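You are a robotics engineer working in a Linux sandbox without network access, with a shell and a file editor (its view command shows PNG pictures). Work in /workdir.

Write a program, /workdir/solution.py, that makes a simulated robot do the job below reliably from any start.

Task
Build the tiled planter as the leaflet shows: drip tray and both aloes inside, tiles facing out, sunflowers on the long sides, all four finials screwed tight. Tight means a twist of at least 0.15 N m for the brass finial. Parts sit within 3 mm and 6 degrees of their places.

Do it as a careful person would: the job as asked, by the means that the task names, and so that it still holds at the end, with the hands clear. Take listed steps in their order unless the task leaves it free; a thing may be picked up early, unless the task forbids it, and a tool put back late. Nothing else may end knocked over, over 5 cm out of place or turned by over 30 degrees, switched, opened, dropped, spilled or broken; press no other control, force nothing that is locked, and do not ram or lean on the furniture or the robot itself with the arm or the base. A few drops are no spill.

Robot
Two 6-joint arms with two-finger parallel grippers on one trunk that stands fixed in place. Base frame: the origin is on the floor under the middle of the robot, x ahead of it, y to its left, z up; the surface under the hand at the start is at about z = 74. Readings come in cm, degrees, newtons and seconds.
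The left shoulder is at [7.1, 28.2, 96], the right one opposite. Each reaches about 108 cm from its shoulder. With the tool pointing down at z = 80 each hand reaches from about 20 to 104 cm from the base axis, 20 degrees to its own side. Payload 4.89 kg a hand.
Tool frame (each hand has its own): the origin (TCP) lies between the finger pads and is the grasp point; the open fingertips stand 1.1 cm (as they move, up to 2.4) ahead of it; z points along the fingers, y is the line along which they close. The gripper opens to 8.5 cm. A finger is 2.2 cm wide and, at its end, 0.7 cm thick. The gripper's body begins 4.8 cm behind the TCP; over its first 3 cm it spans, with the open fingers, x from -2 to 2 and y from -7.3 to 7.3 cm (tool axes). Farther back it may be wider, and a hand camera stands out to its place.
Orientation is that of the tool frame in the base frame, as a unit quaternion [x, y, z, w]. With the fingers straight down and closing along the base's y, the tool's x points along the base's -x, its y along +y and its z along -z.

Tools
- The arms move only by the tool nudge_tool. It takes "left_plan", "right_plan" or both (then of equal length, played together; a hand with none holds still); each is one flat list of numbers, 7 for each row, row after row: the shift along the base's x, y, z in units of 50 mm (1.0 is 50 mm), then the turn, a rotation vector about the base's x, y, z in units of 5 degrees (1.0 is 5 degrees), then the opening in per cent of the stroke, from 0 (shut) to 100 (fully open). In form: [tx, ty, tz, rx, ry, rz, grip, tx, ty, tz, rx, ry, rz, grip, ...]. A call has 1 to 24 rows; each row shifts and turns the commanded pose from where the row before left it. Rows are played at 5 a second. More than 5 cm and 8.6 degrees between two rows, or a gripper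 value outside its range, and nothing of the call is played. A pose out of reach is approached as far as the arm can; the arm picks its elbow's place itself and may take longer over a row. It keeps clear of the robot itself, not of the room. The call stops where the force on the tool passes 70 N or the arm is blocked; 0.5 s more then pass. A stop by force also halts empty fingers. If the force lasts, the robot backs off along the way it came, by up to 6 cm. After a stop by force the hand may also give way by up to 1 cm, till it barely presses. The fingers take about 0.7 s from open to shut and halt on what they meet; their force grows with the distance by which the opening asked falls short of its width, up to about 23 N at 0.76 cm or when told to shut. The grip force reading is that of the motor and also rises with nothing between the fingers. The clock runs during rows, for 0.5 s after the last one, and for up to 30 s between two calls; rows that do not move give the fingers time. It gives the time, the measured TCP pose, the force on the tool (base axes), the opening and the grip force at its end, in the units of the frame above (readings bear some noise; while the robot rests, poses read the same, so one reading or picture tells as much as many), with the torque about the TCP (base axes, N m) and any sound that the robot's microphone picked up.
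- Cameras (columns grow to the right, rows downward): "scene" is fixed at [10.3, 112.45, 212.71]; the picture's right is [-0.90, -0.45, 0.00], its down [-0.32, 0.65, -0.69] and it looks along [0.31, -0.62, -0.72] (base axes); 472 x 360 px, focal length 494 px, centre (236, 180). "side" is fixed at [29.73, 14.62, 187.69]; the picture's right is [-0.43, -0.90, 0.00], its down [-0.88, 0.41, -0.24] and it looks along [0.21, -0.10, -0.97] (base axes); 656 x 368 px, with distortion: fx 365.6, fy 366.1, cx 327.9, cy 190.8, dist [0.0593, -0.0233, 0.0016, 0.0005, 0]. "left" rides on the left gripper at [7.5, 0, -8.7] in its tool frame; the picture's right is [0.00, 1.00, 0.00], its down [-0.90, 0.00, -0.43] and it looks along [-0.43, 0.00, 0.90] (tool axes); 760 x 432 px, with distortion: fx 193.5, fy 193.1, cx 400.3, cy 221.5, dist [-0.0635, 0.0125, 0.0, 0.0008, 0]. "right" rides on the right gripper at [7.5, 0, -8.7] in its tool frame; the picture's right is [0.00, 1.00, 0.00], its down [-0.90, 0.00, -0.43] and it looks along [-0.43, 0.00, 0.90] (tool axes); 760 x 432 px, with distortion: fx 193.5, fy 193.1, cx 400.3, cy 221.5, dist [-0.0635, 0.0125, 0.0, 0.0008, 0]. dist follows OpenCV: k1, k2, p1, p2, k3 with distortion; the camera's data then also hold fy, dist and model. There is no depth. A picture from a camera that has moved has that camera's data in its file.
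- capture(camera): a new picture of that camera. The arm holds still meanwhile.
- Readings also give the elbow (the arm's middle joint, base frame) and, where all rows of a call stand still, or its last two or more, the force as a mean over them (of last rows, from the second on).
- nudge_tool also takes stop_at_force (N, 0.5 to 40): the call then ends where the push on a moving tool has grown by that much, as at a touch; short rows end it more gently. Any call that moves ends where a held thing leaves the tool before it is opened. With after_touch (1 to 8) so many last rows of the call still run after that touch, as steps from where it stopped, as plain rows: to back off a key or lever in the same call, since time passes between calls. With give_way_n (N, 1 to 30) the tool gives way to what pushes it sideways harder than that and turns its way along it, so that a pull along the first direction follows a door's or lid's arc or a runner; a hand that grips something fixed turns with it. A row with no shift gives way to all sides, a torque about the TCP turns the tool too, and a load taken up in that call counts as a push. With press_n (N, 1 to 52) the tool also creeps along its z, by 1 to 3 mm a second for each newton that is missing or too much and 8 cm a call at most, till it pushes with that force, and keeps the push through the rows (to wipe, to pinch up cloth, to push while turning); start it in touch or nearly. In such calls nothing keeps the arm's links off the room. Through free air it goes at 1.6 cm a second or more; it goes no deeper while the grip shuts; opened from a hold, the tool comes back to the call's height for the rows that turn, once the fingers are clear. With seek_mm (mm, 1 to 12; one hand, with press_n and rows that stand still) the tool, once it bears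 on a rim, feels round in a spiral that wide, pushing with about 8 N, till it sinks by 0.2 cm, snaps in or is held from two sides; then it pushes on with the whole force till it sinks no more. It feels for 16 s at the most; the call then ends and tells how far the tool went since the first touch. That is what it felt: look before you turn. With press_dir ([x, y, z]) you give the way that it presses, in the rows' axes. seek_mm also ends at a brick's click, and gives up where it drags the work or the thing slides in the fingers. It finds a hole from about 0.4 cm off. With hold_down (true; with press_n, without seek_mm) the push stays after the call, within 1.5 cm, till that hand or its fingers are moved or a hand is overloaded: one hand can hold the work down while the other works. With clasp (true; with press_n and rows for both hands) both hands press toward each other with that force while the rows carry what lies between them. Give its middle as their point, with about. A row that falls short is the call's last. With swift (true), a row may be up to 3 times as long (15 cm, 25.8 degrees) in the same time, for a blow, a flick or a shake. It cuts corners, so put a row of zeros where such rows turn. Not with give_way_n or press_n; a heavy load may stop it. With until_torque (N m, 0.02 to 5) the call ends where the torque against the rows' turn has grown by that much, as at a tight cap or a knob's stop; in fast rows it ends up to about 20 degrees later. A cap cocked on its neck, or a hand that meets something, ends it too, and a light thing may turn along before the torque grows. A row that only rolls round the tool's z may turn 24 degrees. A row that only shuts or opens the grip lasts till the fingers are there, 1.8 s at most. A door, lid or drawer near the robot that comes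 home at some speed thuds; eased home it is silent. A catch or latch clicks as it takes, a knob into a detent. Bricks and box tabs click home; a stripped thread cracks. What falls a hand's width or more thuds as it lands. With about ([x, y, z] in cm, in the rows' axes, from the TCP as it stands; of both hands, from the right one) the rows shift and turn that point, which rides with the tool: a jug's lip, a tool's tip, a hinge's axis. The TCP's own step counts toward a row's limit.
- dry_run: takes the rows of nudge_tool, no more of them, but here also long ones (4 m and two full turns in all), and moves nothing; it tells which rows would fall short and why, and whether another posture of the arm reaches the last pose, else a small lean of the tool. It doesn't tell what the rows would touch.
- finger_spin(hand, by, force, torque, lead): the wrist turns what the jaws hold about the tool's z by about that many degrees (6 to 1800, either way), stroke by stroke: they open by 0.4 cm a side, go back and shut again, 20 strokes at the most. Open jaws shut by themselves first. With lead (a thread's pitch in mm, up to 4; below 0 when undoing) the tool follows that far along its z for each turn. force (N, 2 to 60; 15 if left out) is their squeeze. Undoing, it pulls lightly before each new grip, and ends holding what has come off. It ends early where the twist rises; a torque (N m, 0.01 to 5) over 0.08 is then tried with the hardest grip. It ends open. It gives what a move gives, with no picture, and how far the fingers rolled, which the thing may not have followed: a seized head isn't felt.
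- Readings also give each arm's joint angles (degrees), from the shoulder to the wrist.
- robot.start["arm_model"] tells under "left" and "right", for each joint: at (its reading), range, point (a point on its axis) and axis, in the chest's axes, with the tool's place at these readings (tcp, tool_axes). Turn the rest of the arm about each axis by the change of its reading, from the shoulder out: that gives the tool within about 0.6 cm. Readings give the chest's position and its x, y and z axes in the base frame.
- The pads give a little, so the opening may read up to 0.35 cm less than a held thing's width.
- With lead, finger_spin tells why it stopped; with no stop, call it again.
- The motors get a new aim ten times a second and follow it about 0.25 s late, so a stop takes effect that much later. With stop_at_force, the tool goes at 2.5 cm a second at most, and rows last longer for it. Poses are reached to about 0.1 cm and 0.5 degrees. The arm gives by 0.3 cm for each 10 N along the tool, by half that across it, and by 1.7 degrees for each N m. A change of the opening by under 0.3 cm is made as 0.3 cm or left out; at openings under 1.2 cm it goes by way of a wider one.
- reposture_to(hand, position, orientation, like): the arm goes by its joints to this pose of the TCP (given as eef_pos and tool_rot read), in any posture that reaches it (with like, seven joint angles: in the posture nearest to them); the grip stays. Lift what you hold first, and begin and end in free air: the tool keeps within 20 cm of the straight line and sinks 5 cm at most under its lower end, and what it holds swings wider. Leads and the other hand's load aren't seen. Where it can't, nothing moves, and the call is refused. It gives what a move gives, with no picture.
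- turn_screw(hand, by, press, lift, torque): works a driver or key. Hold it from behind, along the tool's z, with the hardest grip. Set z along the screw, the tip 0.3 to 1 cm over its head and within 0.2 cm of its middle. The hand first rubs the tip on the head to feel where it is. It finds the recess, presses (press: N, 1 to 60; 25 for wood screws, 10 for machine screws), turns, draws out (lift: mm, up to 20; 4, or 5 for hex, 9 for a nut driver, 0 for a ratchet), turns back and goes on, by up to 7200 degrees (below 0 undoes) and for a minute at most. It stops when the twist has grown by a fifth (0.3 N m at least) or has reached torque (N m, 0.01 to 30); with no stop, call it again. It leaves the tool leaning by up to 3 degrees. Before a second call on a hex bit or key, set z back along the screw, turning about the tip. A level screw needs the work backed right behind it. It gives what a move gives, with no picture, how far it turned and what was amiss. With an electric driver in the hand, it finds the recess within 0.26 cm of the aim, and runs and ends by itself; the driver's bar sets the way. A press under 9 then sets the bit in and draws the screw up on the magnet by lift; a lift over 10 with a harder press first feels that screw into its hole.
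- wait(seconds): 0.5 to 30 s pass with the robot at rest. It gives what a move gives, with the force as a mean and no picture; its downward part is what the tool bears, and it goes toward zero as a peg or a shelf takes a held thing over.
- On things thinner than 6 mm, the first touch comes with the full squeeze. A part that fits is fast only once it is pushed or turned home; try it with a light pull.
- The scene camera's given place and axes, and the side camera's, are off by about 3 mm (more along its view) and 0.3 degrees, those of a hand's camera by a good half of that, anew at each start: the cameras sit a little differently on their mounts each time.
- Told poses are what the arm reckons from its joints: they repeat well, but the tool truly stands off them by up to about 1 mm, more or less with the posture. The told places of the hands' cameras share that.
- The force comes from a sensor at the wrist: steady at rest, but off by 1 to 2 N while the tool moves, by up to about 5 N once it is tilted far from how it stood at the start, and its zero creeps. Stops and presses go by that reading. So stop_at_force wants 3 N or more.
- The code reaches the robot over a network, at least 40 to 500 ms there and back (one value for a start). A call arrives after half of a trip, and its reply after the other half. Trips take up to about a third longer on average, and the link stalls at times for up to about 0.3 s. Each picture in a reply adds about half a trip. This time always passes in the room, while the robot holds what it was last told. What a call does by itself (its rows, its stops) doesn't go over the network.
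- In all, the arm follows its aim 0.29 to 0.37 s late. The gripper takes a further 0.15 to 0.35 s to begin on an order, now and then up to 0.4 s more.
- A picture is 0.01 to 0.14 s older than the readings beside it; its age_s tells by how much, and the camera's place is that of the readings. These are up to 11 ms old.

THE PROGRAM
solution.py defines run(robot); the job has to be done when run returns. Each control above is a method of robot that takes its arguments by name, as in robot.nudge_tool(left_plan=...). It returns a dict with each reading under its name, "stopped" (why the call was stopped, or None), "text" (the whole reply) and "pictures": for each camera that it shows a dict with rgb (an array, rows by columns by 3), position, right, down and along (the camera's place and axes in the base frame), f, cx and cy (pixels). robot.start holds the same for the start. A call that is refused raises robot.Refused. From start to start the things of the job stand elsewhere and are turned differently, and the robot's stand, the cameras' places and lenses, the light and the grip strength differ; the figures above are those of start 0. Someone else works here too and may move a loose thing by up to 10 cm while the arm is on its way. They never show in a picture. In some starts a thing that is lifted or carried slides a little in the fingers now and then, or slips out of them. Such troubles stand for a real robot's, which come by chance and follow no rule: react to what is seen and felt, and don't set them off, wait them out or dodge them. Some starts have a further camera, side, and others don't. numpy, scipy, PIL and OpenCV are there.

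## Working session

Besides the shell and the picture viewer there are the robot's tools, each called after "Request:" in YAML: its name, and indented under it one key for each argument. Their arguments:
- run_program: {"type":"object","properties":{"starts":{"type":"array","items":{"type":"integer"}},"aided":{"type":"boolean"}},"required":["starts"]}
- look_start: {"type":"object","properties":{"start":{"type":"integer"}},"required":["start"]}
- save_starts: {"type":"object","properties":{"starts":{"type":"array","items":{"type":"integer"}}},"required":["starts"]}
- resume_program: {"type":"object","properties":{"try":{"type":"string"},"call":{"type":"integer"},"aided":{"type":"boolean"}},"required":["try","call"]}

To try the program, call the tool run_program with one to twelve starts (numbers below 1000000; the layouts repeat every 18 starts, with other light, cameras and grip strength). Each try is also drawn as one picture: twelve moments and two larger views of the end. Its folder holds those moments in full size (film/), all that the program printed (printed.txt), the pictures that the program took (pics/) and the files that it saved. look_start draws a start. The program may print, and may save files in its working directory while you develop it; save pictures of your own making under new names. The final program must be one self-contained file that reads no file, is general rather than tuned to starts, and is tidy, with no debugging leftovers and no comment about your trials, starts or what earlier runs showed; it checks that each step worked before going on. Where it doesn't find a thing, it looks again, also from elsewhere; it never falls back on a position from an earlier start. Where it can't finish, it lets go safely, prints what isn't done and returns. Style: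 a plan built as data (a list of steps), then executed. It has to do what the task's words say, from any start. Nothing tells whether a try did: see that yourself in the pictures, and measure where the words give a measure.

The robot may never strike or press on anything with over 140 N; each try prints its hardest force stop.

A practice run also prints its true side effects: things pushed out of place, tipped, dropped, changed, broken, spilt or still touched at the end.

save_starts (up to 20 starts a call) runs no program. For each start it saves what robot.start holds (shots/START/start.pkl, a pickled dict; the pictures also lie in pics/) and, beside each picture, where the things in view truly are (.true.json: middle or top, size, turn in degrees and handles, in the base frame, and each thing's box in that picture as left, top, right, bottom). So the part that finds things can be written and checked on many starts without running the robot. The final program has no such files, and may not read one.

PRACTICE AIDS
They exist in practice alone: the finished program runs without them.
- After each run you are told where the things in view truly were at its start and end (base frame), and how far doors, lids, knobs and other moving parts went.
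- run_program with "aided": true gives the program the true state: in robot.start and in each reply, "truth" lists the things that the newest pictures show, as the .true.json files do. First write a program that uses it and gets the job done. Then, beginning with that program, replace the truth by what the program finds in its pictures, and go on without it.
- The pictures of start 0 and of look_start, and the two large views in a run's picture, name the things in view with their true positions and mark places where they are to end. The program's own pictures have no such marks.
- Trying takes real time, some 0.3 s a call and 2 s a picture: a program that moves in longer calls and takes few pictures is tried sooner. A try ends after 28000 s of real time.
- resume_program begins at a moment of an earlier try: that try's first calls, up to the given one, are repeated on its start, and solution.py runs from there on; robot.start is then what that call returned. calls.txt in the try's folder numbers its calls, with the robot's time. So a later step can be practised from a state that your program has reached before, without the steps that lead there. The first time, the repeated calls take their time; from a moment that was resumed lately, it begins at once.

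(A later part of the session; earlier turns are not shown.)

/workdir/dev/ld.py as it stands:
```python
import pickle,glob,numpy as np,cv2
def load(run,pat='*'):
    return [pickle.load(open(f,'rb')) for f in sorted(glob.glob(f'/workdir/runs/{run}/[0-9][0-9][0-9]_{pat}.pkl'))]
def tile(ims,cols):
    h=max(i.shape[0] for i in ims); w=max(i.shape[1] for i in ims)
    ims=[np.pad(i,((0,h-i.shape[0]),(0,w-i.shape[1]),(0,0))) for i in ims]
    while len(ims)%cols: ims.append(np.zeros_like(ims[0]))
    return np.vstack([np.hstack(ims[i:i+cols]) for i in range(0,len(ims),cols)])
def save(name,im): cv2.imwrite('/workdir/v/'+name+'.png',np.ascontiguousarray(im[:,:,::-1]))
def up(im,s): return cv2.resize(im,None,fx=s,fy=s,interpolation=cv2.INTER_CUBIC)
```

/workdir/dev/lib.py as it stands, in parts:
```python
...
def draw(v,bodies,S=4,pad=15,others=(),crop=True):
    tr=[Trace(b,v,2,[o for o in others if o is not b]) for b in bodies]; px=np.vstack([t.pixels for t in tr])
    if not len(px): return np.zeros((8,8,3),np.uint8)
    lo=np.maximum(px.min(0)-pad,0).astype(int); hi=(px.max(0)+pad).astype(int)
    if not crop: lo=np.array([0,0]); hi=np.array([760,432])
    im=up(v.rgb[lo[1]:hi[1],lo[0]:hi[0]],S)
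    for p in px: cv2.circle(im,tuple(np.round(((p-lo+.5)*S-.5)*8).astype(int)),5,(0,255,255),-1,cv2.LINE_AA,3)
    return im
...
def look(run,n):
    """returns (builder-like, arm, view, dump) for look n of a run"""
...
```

View /workdir/runs/014_start0/film.png

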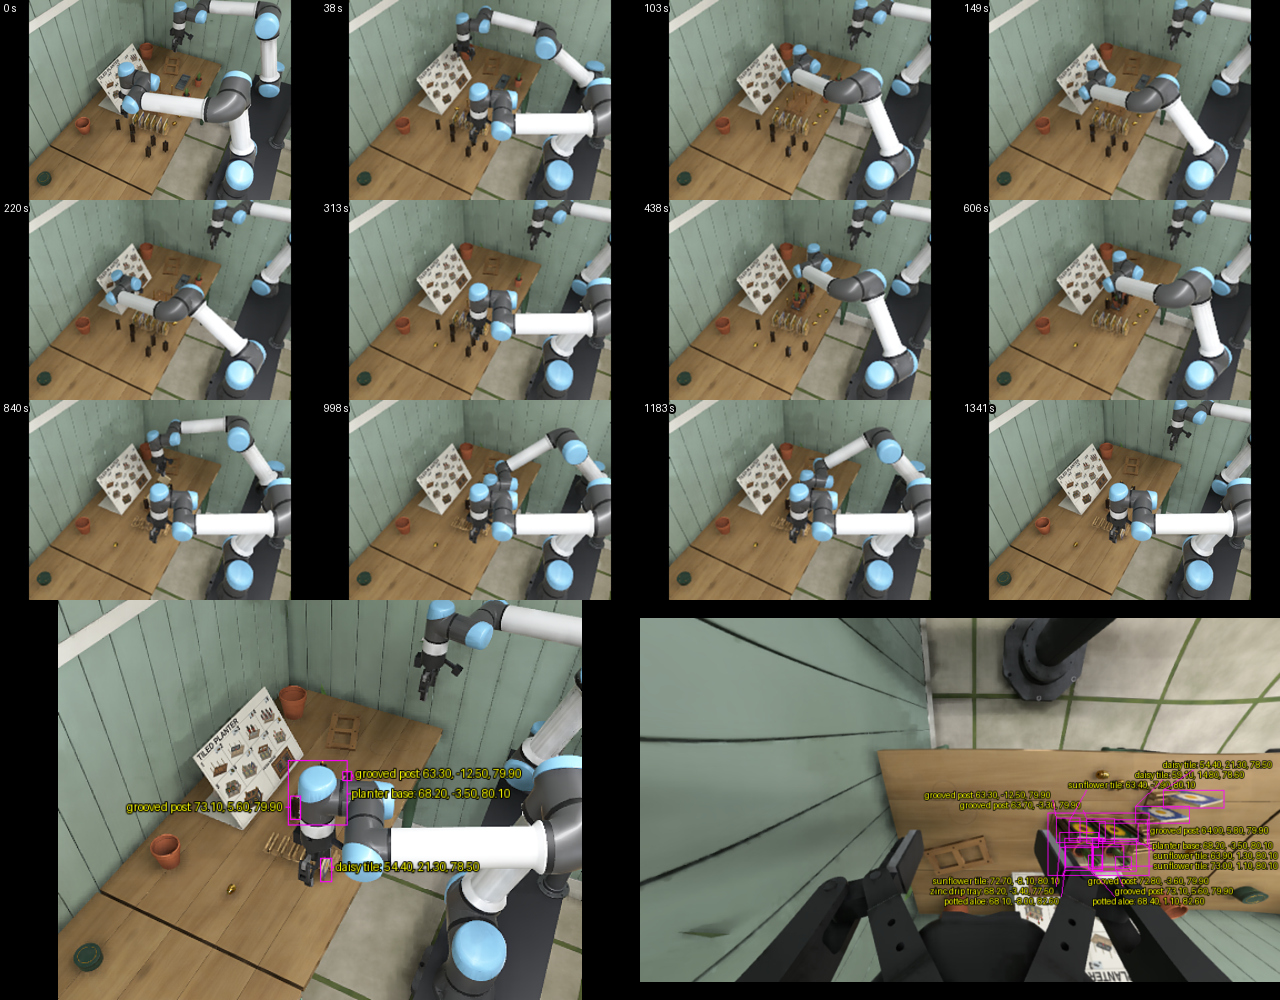

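```bash
cd /workdir; grep -v '^\[[0-9]* c[0-9]* p[0-9]*\]     ' runs/014_start0/log.txt | cut -c1-200 | sed -e 's/; the commanded pose is now the measured one//; s/doubt \[[^]]*\]//' | head -75
```

```text
[543 c293 p0] == 13 fit the sunflower tile t616.4 cpu 1
[544 c293 p0] take sunflower tile [67.04, 18.1, 74.8][0.0, 0.0, -83.9] left lean 20 cost 8.3 to [73.13, -7.52, 76.23][-0.1, -0.2, 90.3]
[549 c296 p1]   refit sunflower tile [67.06, 18.2, 74.8][0.0, 0.0, -83.7] moved [-0.09, 0.03, 0.0][0.0, 0.0, 0.2] score 0.96 TRUTH d[0.06, 0.1, 0.0] yaw 0
[557 c302 p1]   grasp opening 0.73 of 0.68 err [0.04, 0.03, 0.03][-0.4, 0.3, 0.1] F [-0.4 -0.8 -0.4]
[569 c306 p2]   hold sunflower tile [-0.03, -0.04, -0.01][0.1, -0.1, -0.5] foot [-0.03 -0.05 -0.01] score 0.90 support 44 TRUTH d[0.05, -0.04, -0.06] yaw 0
[569 c306 p2]   hold sunflower tile [-0.09, -0.04, 0.01][0.1, 1.0, -0.5] foot [ 0.04 -0.05  0.03] score 0.94 support 44 TRUTH d[0.05, -0.06, -0.06] yaw 0
[569 c306 p2]   base [68.53, -2.98, 73.87][0.0, 0.0, 90.3] moved [-0.03, 0.01, -0.03][0.2, 0.1, -0.0] score 0.59 support 384  TRUTH d[0.04, 0.02, -0.08] yaw 
[589 c312 p2]   insert sunflower tile left 0.11 lateral [-0.   -0.02] F [-0.2  0.8  1. ] TRUTH d[0.01, -0.06, -0.0] yaw -0
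[605 c319 p4]   paint [0.86 0.  ]
[606 c319 p4]   base [68.61, -2.98, 73.91][0.3, 0.2, 90.1] moved [0.01, -0.07, 0.04][0.3, 0.0, -0.2] score 0.67 support 1514  TRUTH d[0.14, 0.02, -0.04] yaw 
[606 c319 p4]   misfit sunflower tile [0.03, -0.06, 0.02][-0.3, -0.0, 0.2] score 0.90 support 126  TRUTH d[0.02, -0.05, -0.1] yaw 0
[606 c319 p4] == 14 fit the sunflower tile t671.4 cpu 3
[606 c319 p4] take sunflower tile [74.97, 19.02, 74.8][0.0, 0.0, -84.0] left lean 20 cost 8.3 to [73.19, 1.6, 76.21][0.3, 0.2, 90.1]
[612 c321 p5]   refit sunflower tile [74.99, 19.07, 74.8][0.0, 0.0, -83.8] moved [-0.05, 0.02, 0.0][0.0, 0.0, 0.2] score 0.92 TRUTH d[0.09, 0.07, 0.0] yaw 0
[619 c327 p5]   grasp opening 0.73 of 0.68 err [0.0, 0.07, 0.04][-0.1, 0.1, 0.2] F [-1.   0.2 -0.4]
[630 c331 p6]   hold sunflower tile [-0.01, -0.05, -0.01][0.2, -0.0, -0.6] foot [-0.01 -0.07 -0.01] score 0.81 support 44 TRUTH d[0.04, -0.03, -0.0] yaw 0
[630 c331 p6]   hold sunflower tile [-0.15, -0.05, 0.03][0.2, 1.2, -0.6] foot [ 0.01 -0.07  0.04] score 0.89 support 44 TRUTH d[0.04, 0.02, -0.04] yaw 1
[630 c331 p6]   base [68.57, -2.97, 73.88][0.1, 0.1, 90.3] moved [0.0, 0.03, -0.03][-0.2, -0.0, 0.2] score 0.61 support 718  TRUTH d[0.09, 0.02, -0.07] yaw 0
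[649 c337 p6]   insert sunflower tile left 0.10 lateral [0.06 0.04] F [0.5 1.1 0.8] TRUTH d[0.09, 0.03, 0.01] yaw 0
[665 c344 p8]   paint [0.87 0.  ]
[665 c344 p8]   base [68.6, -2.98, 73.89][0.1, 0.3, 90.1] moved [-0.01, -0.03, 0.01][0.1, 0.1, -0.2] score 0.65 support 1772  TRUTH d[0.13, 0.03, -0.06] yaw 
[665 c344 p8]   misfit sunflower tile [0.07, -0.02, 0.01][-0.1, 0.0, -0.5] score 0.89 support 125  TRUTH d[-0.01, -0.09, -0.12] yaw 0
[665 c344 p8] == 15 fit the sunflower tile t725.8 cpu 5
[666 c344 p8] take sunflower tile [63.06, 17.68, 74.8][0.0, 0.0, -83.9] left lean 20 cost 8.1 to [64.05, -7.56, 76.24][-0.3, 0.1, -89.9]
[671 c347 p9]   refit sunflower tile [63.05, 17.76, 74.8][0.0, 0.0, -83.8] moved [-0.08, 0.0, 0.0][0.0, 0.0, 0.1] score 0.92 TRUTH d[0.05, 0.06, 0.0] yaw 0
[675 c350 p9]   grasp opening 0.73 of 0.68 err [0.0, 0.03, -0.0][-0.1, 0.1, 0.2] F [-0.7 -0.4 -0.6]
[682 c353 p10]   hold sunflower tile [-0.01, 0.02, 0.0][-0.0, 0.0, 0.1] foot [-0.01  0.02  0.  ] score 0.94 support 46 TRUTH d[0.08, 0.1, -0.06] yaw 0
[682 c353 p10]   hold sunflower tile [-0.04, 0.02, 0.02][-0.0, 1.2, 0.1] foot [0.12 0.02 0.03] score 0.95 support 44 TRUTH d[0.08, 0.15, -0.05] yaw 0
[682 c353 p10]   base [68.58, -3.0, 73.96][0.0, -0.1, 90.3] moved [-0.02, 0.02, 0.07][-0.3, -0.2, 0.2] score 0.66 support 636  TRUTH d[0.08, -0.0, 0.01] yaw 
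[704 c359 p10]   insert sunflower tile left 0.04 lateral [-0.03  0.  ] F [-0.2 -0.6 -0.4] TRUTH d[-0.01, 0.1, 0.01] yaw 0
[715 c365 p12]   paint [0.82 0.  ]
[716 c365 p12]   base [68.6, -2.99, 73.94][-0.1, -0.3, 90.2] moved [0.01, -0.02, -0.02][-0.2, -0.0, -0.1] score 0.66 support 1656  TRUTH d[0.07, 0.0, -0.01] 
[716 c365 p12]   misfit sunflower tile [-0.04, -0.01, -0.01][-0.3, 0.1, 0.2] score 0.90 support 125  TRUTH d[0.12, 0.11, -0.07] yaw 0
[716 c365 p12] == 16 fit the sunflower tile t766.6 cpu 7
[716 c365 p12] take sunflower tile [55.15, 16.8, 74.8][0.0, 0.0, -83.7] left lean 20 cost 7.8 to [64.0, 1.56, 76.25][0.3, -0.1, -89.8]
[722 c367 p13]   refit sunflower tile [55.13, 16.89, 74.8][0.0, 0.0, -83.7] moved [-0.09, -0.01, 0.0][0.0, 0.0, 0.0] score 0.90 TRUTH d[0.13, -0.01, 0.0] yaw 0
[726 c370 p13]   grasp opening 0.68 of 0.68 err [0.03, 0.07, -0.05][0.3, -0.2, 0.0] F [-0.7 -0.1 -0.6]
[732 c373 p14]   hold sunflower tile [-0.01, 0.03, 0.01][-0.1, -0.0, 0.3] foot [-0.01  0.03  0.01] score 0.89 support 44 TRUTH d[0.11, 0.04, -0.02] yaw -0
[732 c373 p14]   hold sunflower tile [-0.05, 0.03, 0.11][-0.1, 0.6, 0.3] foot [0.02 0.03 0.12] score 0.93 support 44 TRUTH d[0.11, 0.07, -0.12] yaw -0
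[732 c373 p14]   base [68.63, -2.98, 73.94][-0.2, 0.1, 90.1] moved [0.01, -0.02, 0.0][0.2, 0.3, -0.1] score 0.64 support 394  TRUTH d[0.12, 0.04, -0.01] yaw 
[749 c376 p14]   insert sunflower tile left 0.05 lateral [-0.01  0.03] F [-1.  -0.5 -1.2] TRUTH d[0.03, 0.06, 0.0] yaw 0
[760 c382 p16]   paint [0.8 0. ]
[760 c382 p16]   base [68.63, -2.98, 73.9][-0.2, -0.1, 90.1] moved [-0.0, -0.0, -0.04][-0.2, -0.1, -0.0] score 0.66 support 1447  TRUTH d[0.11, 0.02, -0.05] 
[760 c382 p16]   misfit sunflower tile [0.04, -0.04, -0.04][-0.1, 0.1, 0.3] score 0.89 support 107  TRUTH d[0.13, -0.01, -0.1] yaw 0
[761 c382 p16] == 17 fit the daisy tile t803.9 cpu 9
[761 c382 p16] take daisy tile [70.99, 18.57, 74.8][0.0, 0.0, -83.8] right lean 20 cost 8.1 to [68.63, -12.13, 76.23][-0.1, -0.2, 0.1]
[770 c385 p17]   refit daisy tile [71.01, 18.63, 74.8][0.0, 0.0, -83.9] moved [-0.05, 0.03, 0.0][0.0, 0.0, -0.1] score 0.89 TRUTH d[0.11, 0.03, 0.0] yaw 0
[777 c391 p17]   grasp opening 0.68 of 0.68 err [0.06, 0.02, -0.01][0.1, 0.1, -0.3] F [ 0.1 -0.6  1.2]
[786 c394 p18]   hold daisy tile [-0.03, 0.04, -0.01][-0.1, -0.0, 0.4] foot [-0.03  0.05 -0.02] score 0.58 support 44 TRUTH d[-0.01, 0.1, 0.01] yaw -0
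[786 c394 p18]   hold daisy tile [-0.09, 0.04, -0.14][-0.1, 5.8, 0.4] foot [ 0.68  0.05 -0.08] score 0.71 support 41 TRUTH d[-0.27, 0.1, 0.3] yaw -0
[786 c394 p18]   base [68.61, -3.02, 74.06][-0.3, -0.1, 90.1] moved [-0.04, 0.02, 0.16][-0.0, 0.1, 0.1] score 0.61 support 678  TRUTH d[0.08, -0.0, 0.11] yaw
[790 c396 p19]   hold daisy tile [0.0, 0.01, -0.0][0.0, 0.0, 0.0] foot [ 0.01  0.01 -0.  ] score 0.85 support 41 TRUTH d[-0.33, 0.06, 0.27] yaw -1
[790 c396 p19]   hold daisy tile [0.03, 0.01, -0.12][0.0, 3.1, -0.0] foot [ 0.44  0.01 -0.12] score 0.91 support 44 TRUTH d[-0.52, 0.06, 0.48] yaw -1
[790 c396 p19]   base [68.52, -2.99, 74.07][-0.0, 0.2, 90.0] moved [0.03, 0.09, 0.01][0.3, -0.0, -0.1] score 0.61 support 819  TRUTH d[0.02, 0.02, 0.12] yaw 
[806 c401 p19]   insert daisy tile left 7.81 lateral [-0.06  0.01] F [-6.5 -0.5  5.8] TRUTH d[-1.29, 0.11, 0.06] yaw -0
[833 c402 p19]   seek stopped in row 4 (right hand): it sank and bears again, or is held from two sides lateral [-0.37  0.48  6.26]
[836 c403 p19]   insert daisy tile left 6.25 lateral [-0.39  0.48] F [ 0.2 -1.1  0.4] TRUTH d[-1.3, 0.01, -0.06] yaw -0
[883 c404 p19]   seek None lateral [-0.78  0.36  5.85]
[886 c405 p19]   insert daisy tile left 5.84 lateral [-0.81  0.36] F [ 0.1 -1.4  0.1] TRUTH d[-0.9, -0.05, -0.17] yaw -0
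[892 c408 p20]   hold daisy tile [0.0, 0.01, -0.0][0.0, 0.0, -0.0] foot [ 0.01  0.01 -0.  ] score 0.82 support 41 TRUTH d[-0.94, 0.07, -0.07] yaw -0
[892 c408 p20]   hold daisy tile [0.05, 0.01, -0.24][0.0, 0.3, -0.1] foot [ 0.1   0.01 -0.24] score 0.89 support 41 TRUTH d[-0.94, 0.07, 0.18] yaw -0
[892 c408 p20]   base [68.63, -3.03, 74.04][-0.1, 0.1, 90.4] moved [-0.04, -0.11, -0.03][-0.1, 0.0, 0.4] score 0.62 support 779  TRUTH d[0.13, -0.02, 0.09] y
[914 c414 p20]   insert daisy tile left 6.64 lateral [-0.27 -0.01] F [-5.3 -0.4  2.7] TRUTH d[-1.83, 0.05, -0.49] yaw -1
[933 c415 p20]   seek None lateral [-1.25  0.13  6.67]
[940 c417 p20]   insert daisy tile left 6.62 lateral [-1.24  0.14] F [-2.9 -0.6  0.7] TRUTH d[-1.98, 0.11, -0.62] yaw -0
[974 c418 p20]   seek stopped in row 4 (right hand): it sank and bears again, or is held from two sides lateral [-1.97 -0.03  5.95]
[977 c419 p20]   insert daisy tile left 5.87 lateral [-2.02 -0.04] F [-0.6 -0.3  0.1] TRUTH d[-1.98, 0.1, -0.73] yaw -0
[982 c422 p21]   hold daisy tile [0.01, 0.0, 0.0][0.0, -0.0, -0.1] foot [ 0. -0.  0.] score 0.73 support 41 TRUTH d[-1.98, 0.04, -0.6] yaw -1
[982 c422 p21]   hold daisy tile [-0.51, 0.0, 0.14][0.0, 0.2, -0.1] foot [-0.48 -0.    0.15] score 0.82 support 38 TRUTH d[-1.53, 0.04, -0.85] yaw -1
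[982 c422 p21]   base [68.73, -3.04, 74.03][-0.2, 0.1, 90.8] moved [-0.01, -0.1, -0.01][-0.0, 0.1, 0.4] score 0.61 support 804  TRUTH d[0.12, 0.08, 0.08] yaw
[986 c424 p22]   hold daisy tile [-0.01, 0.01, 0.0][0.0, 0.0, -0.0] foot [-0.    0.01  0.  ] score 0.83 support 38 TRUTH d[-1.55, 0.01, -0.83] yaw -0
[986 c424 p22]   hold daisy tile [-0.04, 0.01, 0.08][0.0, -0.0, 0.0] foot [-0.04  0.01  0.08] score 0.85 support 38 TRUTH d[-1.53, 0.01, -0.92] yaw -0
[986 c424 p22]   base [68.78, -3.06, 74.02][-0.3, -0.1, 90.8] moved [-0.02, -0.05, -0.01][-0.2, -0.1, -0.0] score 0.61 support 759  TRUTH d[0.16, 0.06, 0.07]
[996 c429 p22]   insert daisy tile left 7.10 lateral [-0.06 -0.02] F [-0.4 -0.3  0. ] TRUTH d[-1.57, -0.0, -0.88] yaw -0
[1025 c430 p22]   seek stopped in row 4 (right hand): it sank and bears again, or is held from two sides lateral [-0.89  0.1   6.33]
```

```bash
cd /workdir && cat > dev/g1.py <<'EOF'
from lib import *
ims=[]
for n in (306,353,394):
    b,arm,v,d=look('014_start0',n)
    ims.append(draw(v,[arm.load],S=3,pad=45,others=b.things))
save('a',tile(ims,3))
EOF
cd dev && export OMP_NUM_THREADS=1 OPENBLAS_NUM_THREADS=1 && python3 g1.py
```

```text
(no output)
```

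View /workdir/v/a.png

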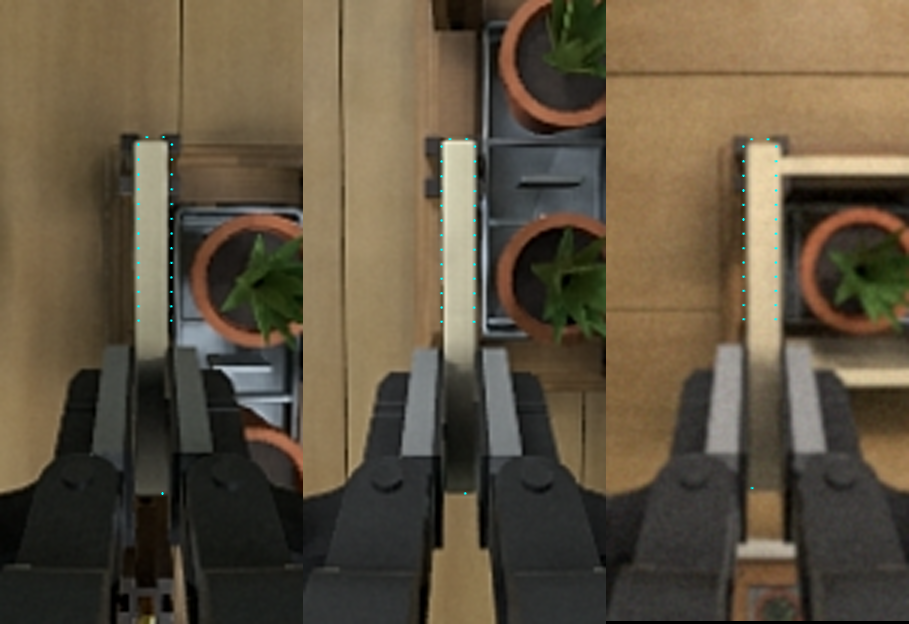

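```bash
cd /workdir && python3 -c "
import pickle; d=pickle.load(open('runs/014_start0/look0424.pkl','rb')); print([o for o in d['truth'] if 'daisy' in o['name']])
print({k:v for k,v in d['read'].items() if 'allow' in k or 'touch' in k or k=='taken'})"; grep -v '^\[[0-9]* c[0-9]* p[0-9]*\]     ' runs/014_start0/log.txt | cut -c1-200 | sed -e 's/; the commanded pose is now the measured one//; s/doubt \[[^]]*\]//' | tail -42 | grep -v "hold\|seek"; grep -n "c39[7-9] \|c40[0-3] " runs/014_start0/log.txt | cut -c1-420
```

```text
[{'name': 'daisy tile', 'centre': [59.0, 17.3, 78.6], 'size': [7.6, 0.7, 7.6], 'yaw': -84.0, 'tilt': 0, 'foot_top_z': [74.8, 82.4]}, {'name': 'daisy tile', 'centre': [70.5, -12.2, 92.1], 'size': [7.6, 0.7, 7.6], 'yaw': 1.0, 'tilt': 43, 'foot_top_z': [86.8, 97.5]}]
{"left joints allow a turn about the tool's z of": [150.0, -190.0], "right joints allow a turn about the tool's z of": [160.0, -180.0], 'taken': '', 'the left tool went since the first touch': [-0.03, -0.07, -7.86], 'the right tool went since the first touch': [-0.75, -0.14, -0.69]}
[1518 c514 p32] take daisy tile [55.06, 16.93, 74.8][0.0, 0.0, -83.7] right lean 20 cost 8.2 to [69.0, -12.17, 76.3][-0.1, -0.2, 1.1]
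[1522 c517 p33]   refit daisy tile [54.87, 17.06, 74.8][0.0, 0.0, -83.6] moved [-0.15, -0.17, 0.0][0.0, 0.0, 0.1] score 0.66 TRUTH d[0.27, -1.44, 0.0] yaw -36
[1522 c517 p33] take daisy tile [54.87, 17.06, 74.8][0.0, 0.0, -83.6] right lean 20 cost 8.2 to [69.0, -12.17, 76.3][-0.1, -0.2, 1.1]
[1524 c519 p34]   refit daisy tile [54.85, 17.38, 74.8][0.0, 0.0, -83.6] moved [-0.32, 0.01, 0.0][0.0, 0.0, -0.0] score 0.72 TRUTH d[0.25, -1.12, 0.0] yaw -36
[1524 c519 p34] take daisy tile [54.85, 17.38, 74.8][0.0, 0.0, -83.6] right lean 20 cost 8.2 to [69.0, -12.17, 76.3][-0.1, -0.2, 1.1]
[1526 c521 p35]   refit daisy tile [54.83, 17.31, 74.8][0.0, 0.0, -83.8] moved [0.06, -0.03, 0.0][0.0, 0.0, -0.2] score 0.65 TRUTH d[0.23, -1.19, 0.0] yaw -36
[1532 c526 p35]   grasp opening 0.68 of 0.68 err [-0.07, -0.01, 0.02][0.0, -0.1, 0.3] F [-0.1  0.2  1.8]
[1539 c529 p36]   base [68.96, -3.13, 74.01][-0.2, 0.0, 91.8] moved [-0.1, -0.12, 0.05][0.1, 0.1, 0.8] score 0.59 support 697  TRUTH d[0.14, -0.01, 0.06] yaw
[1543 c531 p37]   base [68.96, -3.08, 74.01][-0.2, -0.0, 91.8] moved [0.05, -0.01, -0.01][0.0, -0.1, -0.0] score 0.56 support 746  TRUTH d[0.15, 0.03, 0.06] 
[1569 c537 p37]   insert daisy tile left 4.03 lateral [0.1  0.04] F [ 7.2 -0.1  1.8] TRUTH d[2.64, 0.12, -3.04] yaw 0
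[1607 c539 p37]   insert daisy tile left 1.42 lateral [ 0.38 -0.28] F [ 0.1 -0.8 -0.6] TRUTH d[2.11, -0.05, -4.36] yaw -0
[1636 c541 p37]   insert daisy tile left 0.80 lateral [ 0.45 -0.45] F [-0.2  0.2  0.1] TRUTH d[1.87, -0.03, -4.52] yaw -0
[1643 c544 p38]   base [68.85, -3.21, 74.01][-0.1, -0.0, 91.4] moved [-0.13, 0.12, 0.01][0.1, -0.0, -0.4] score 0.41 support 744  TRUTH d[0.64, 0.3, 0.06] ya
[1643 c544 p38] SETBACK fit the daisy tile: the base is not where it was
[1651 c547 p39]   refit rack [64.8, 18.14, 74.0][0.0, 0.0, 6.3] moved [-0.04, -0.07, 0.0][0.0, 0.0, -0.2] score 0.78 
[1661 c553 p39]   insert daisy tile left -0.08 lateral [ 0.01 -0.04] F [0.7 0.5 1.5] TRUTH d[-4.22, 2.2, -0.07] yaw 0
[1685 c562 p42]    base 0.29 0.18 [72.  -3.4 80.2]
[1685 c562 p42]    base 0.22 0.22 [ 51.4 -22.2  80.2]
[1685 c562 p42]    base 0.26 0.16 [ 64.6 -25.3  80.2]
[1685 c562 p42]    base 0.20 0.22 [51.3 -3.4 80.2]
[1685 c562 p42]    base 0.25 0.13 [ 64.6 -14.6  80.2]
[1685 c562 p42]    base 0.25 0.11 [ 78.2 -24.1  80.2]
[1685 c562 p42]    base 0.17 0.12 [46.5 17.1 80.2]
[1740 c590 p54]    base 0.40 0.21 [69.9 -3.5 80.2]
[1740 c590 p54]    base 0.24 0.26 [105.9  45.6  80.2]
[1740 c590 p54]    base 0.29 0.20 [107.  -50.2  80.2]
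[1740 c590 p54]    base 0.25 0.20 [105.9  23.5  80.2]
[1740 c590 p54]    base 0.26 0.20 [106.5 -40.8  80.2]
[1740 c590 p54]    base 0.18 0.26 [50.6 45.1 80.2]
[1740 c590 p54]    base 0.22 0.21 [ 50.5 -50.9  80.2]
[1740 c590 p54]    base 0.17 0.21 [64.8 45.  80.2]
[1740 c590 p54] SETBACK fit the daisy tile: the base was not found again
139:[794 c397 p19]     right nudge_tool [] t836.2 [70.35, -12.17, 94.57][0.7, -165.7, 0.2] o0.73 F[-7.5, -0.7, 17.0] M[-0.12, 0.21, -0.02]  
140:[797 c398 p19]     right nudge_tool [] t837.4 [70.65, -12.13, 93.65][0.5, -165.4, 0.3] o0.73 F[-4.9, -2.9, 11.7] M[0.0, 0.19, -0.07]  
141:[800 c399 p19]     right nudge_tool [] t838.6 [70.64, -12.12, 93.64][0.3, -165.4, 0.3] o0.73 F[-5.4, -2.5, 12.3] M[-0.02, 0.16, -0.08]  
142:[802 c400 p19]     right nudge_tool [] t839.8 [70.65, -12.15, 93.63][0.5, -165.4, 0.2] o0.73 F[-5.0, -1.5, 10.6] M[0.03, 0.19, -0.07]  
143:[806 c401 p19]     right nudge_tool ['stop_at_force'] t841.4 [70.5, -12.14, 93.92][0.5, -164.9, -0.0] o0.73 F[-6.5, -0.5, 5.8] M[0.0, 0.32, -0.03] stopped in row 4 (right hand): the force on the tool changed by as much as was asked; the commanded pose now lies on the row's line, as far along as the tool got 
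144:[806 c401 p19]   insert daisy tile left 7.81 lateral [-0.06  0.01] F [-6.5 -0.5  5.8] TRUTH d[-1.29, 0.11, 0.06] yaw -0
145:[833 c402 p19]     right nudge_tool ['press_n', 'seek_mm', 'press_dir'] t851.9 [70.19, -11.67, 92.37][4.9, -169.5, -1.5] o0.68 F[0.1, -1.2, -0.1] M[0.14, 0.05, -0.04] stopped in row 4 (right hand): it sank and bears again, or is held from two sides; the commanded pose is now the measured one ['the right tool went since the first touch: [-0.3, 0.45, -1.56]']
146:[833 c402 p19]   seek stopped in row 4 (right hand): it sank and bears again, or is held from two sides; the commanded pose is now the measured one lateral [-0.37  0.48  6.26]
147:[836 c403 p19]     right nudge_tool ['stop_at_force'] t853.1 [70.17, -11.67, 92.36][4.9, -169.6, -1.5] o0.68 F[0.2, -1.1, 0.4] M[0.12, 0.09, -0.04] stopped in row 2 (right hand): the force on the tool changed by as much as was asked; the commanded pose now lies on the row's line, as far along as the tool got 
148:[836 c403 p19]   insert daisy tile left 6.25 lateral [-0.39  0.48] F [ 0.2 -1.1  0.4] TRUTH d[-1.3, 0.01, -0.06] yaw -0
```

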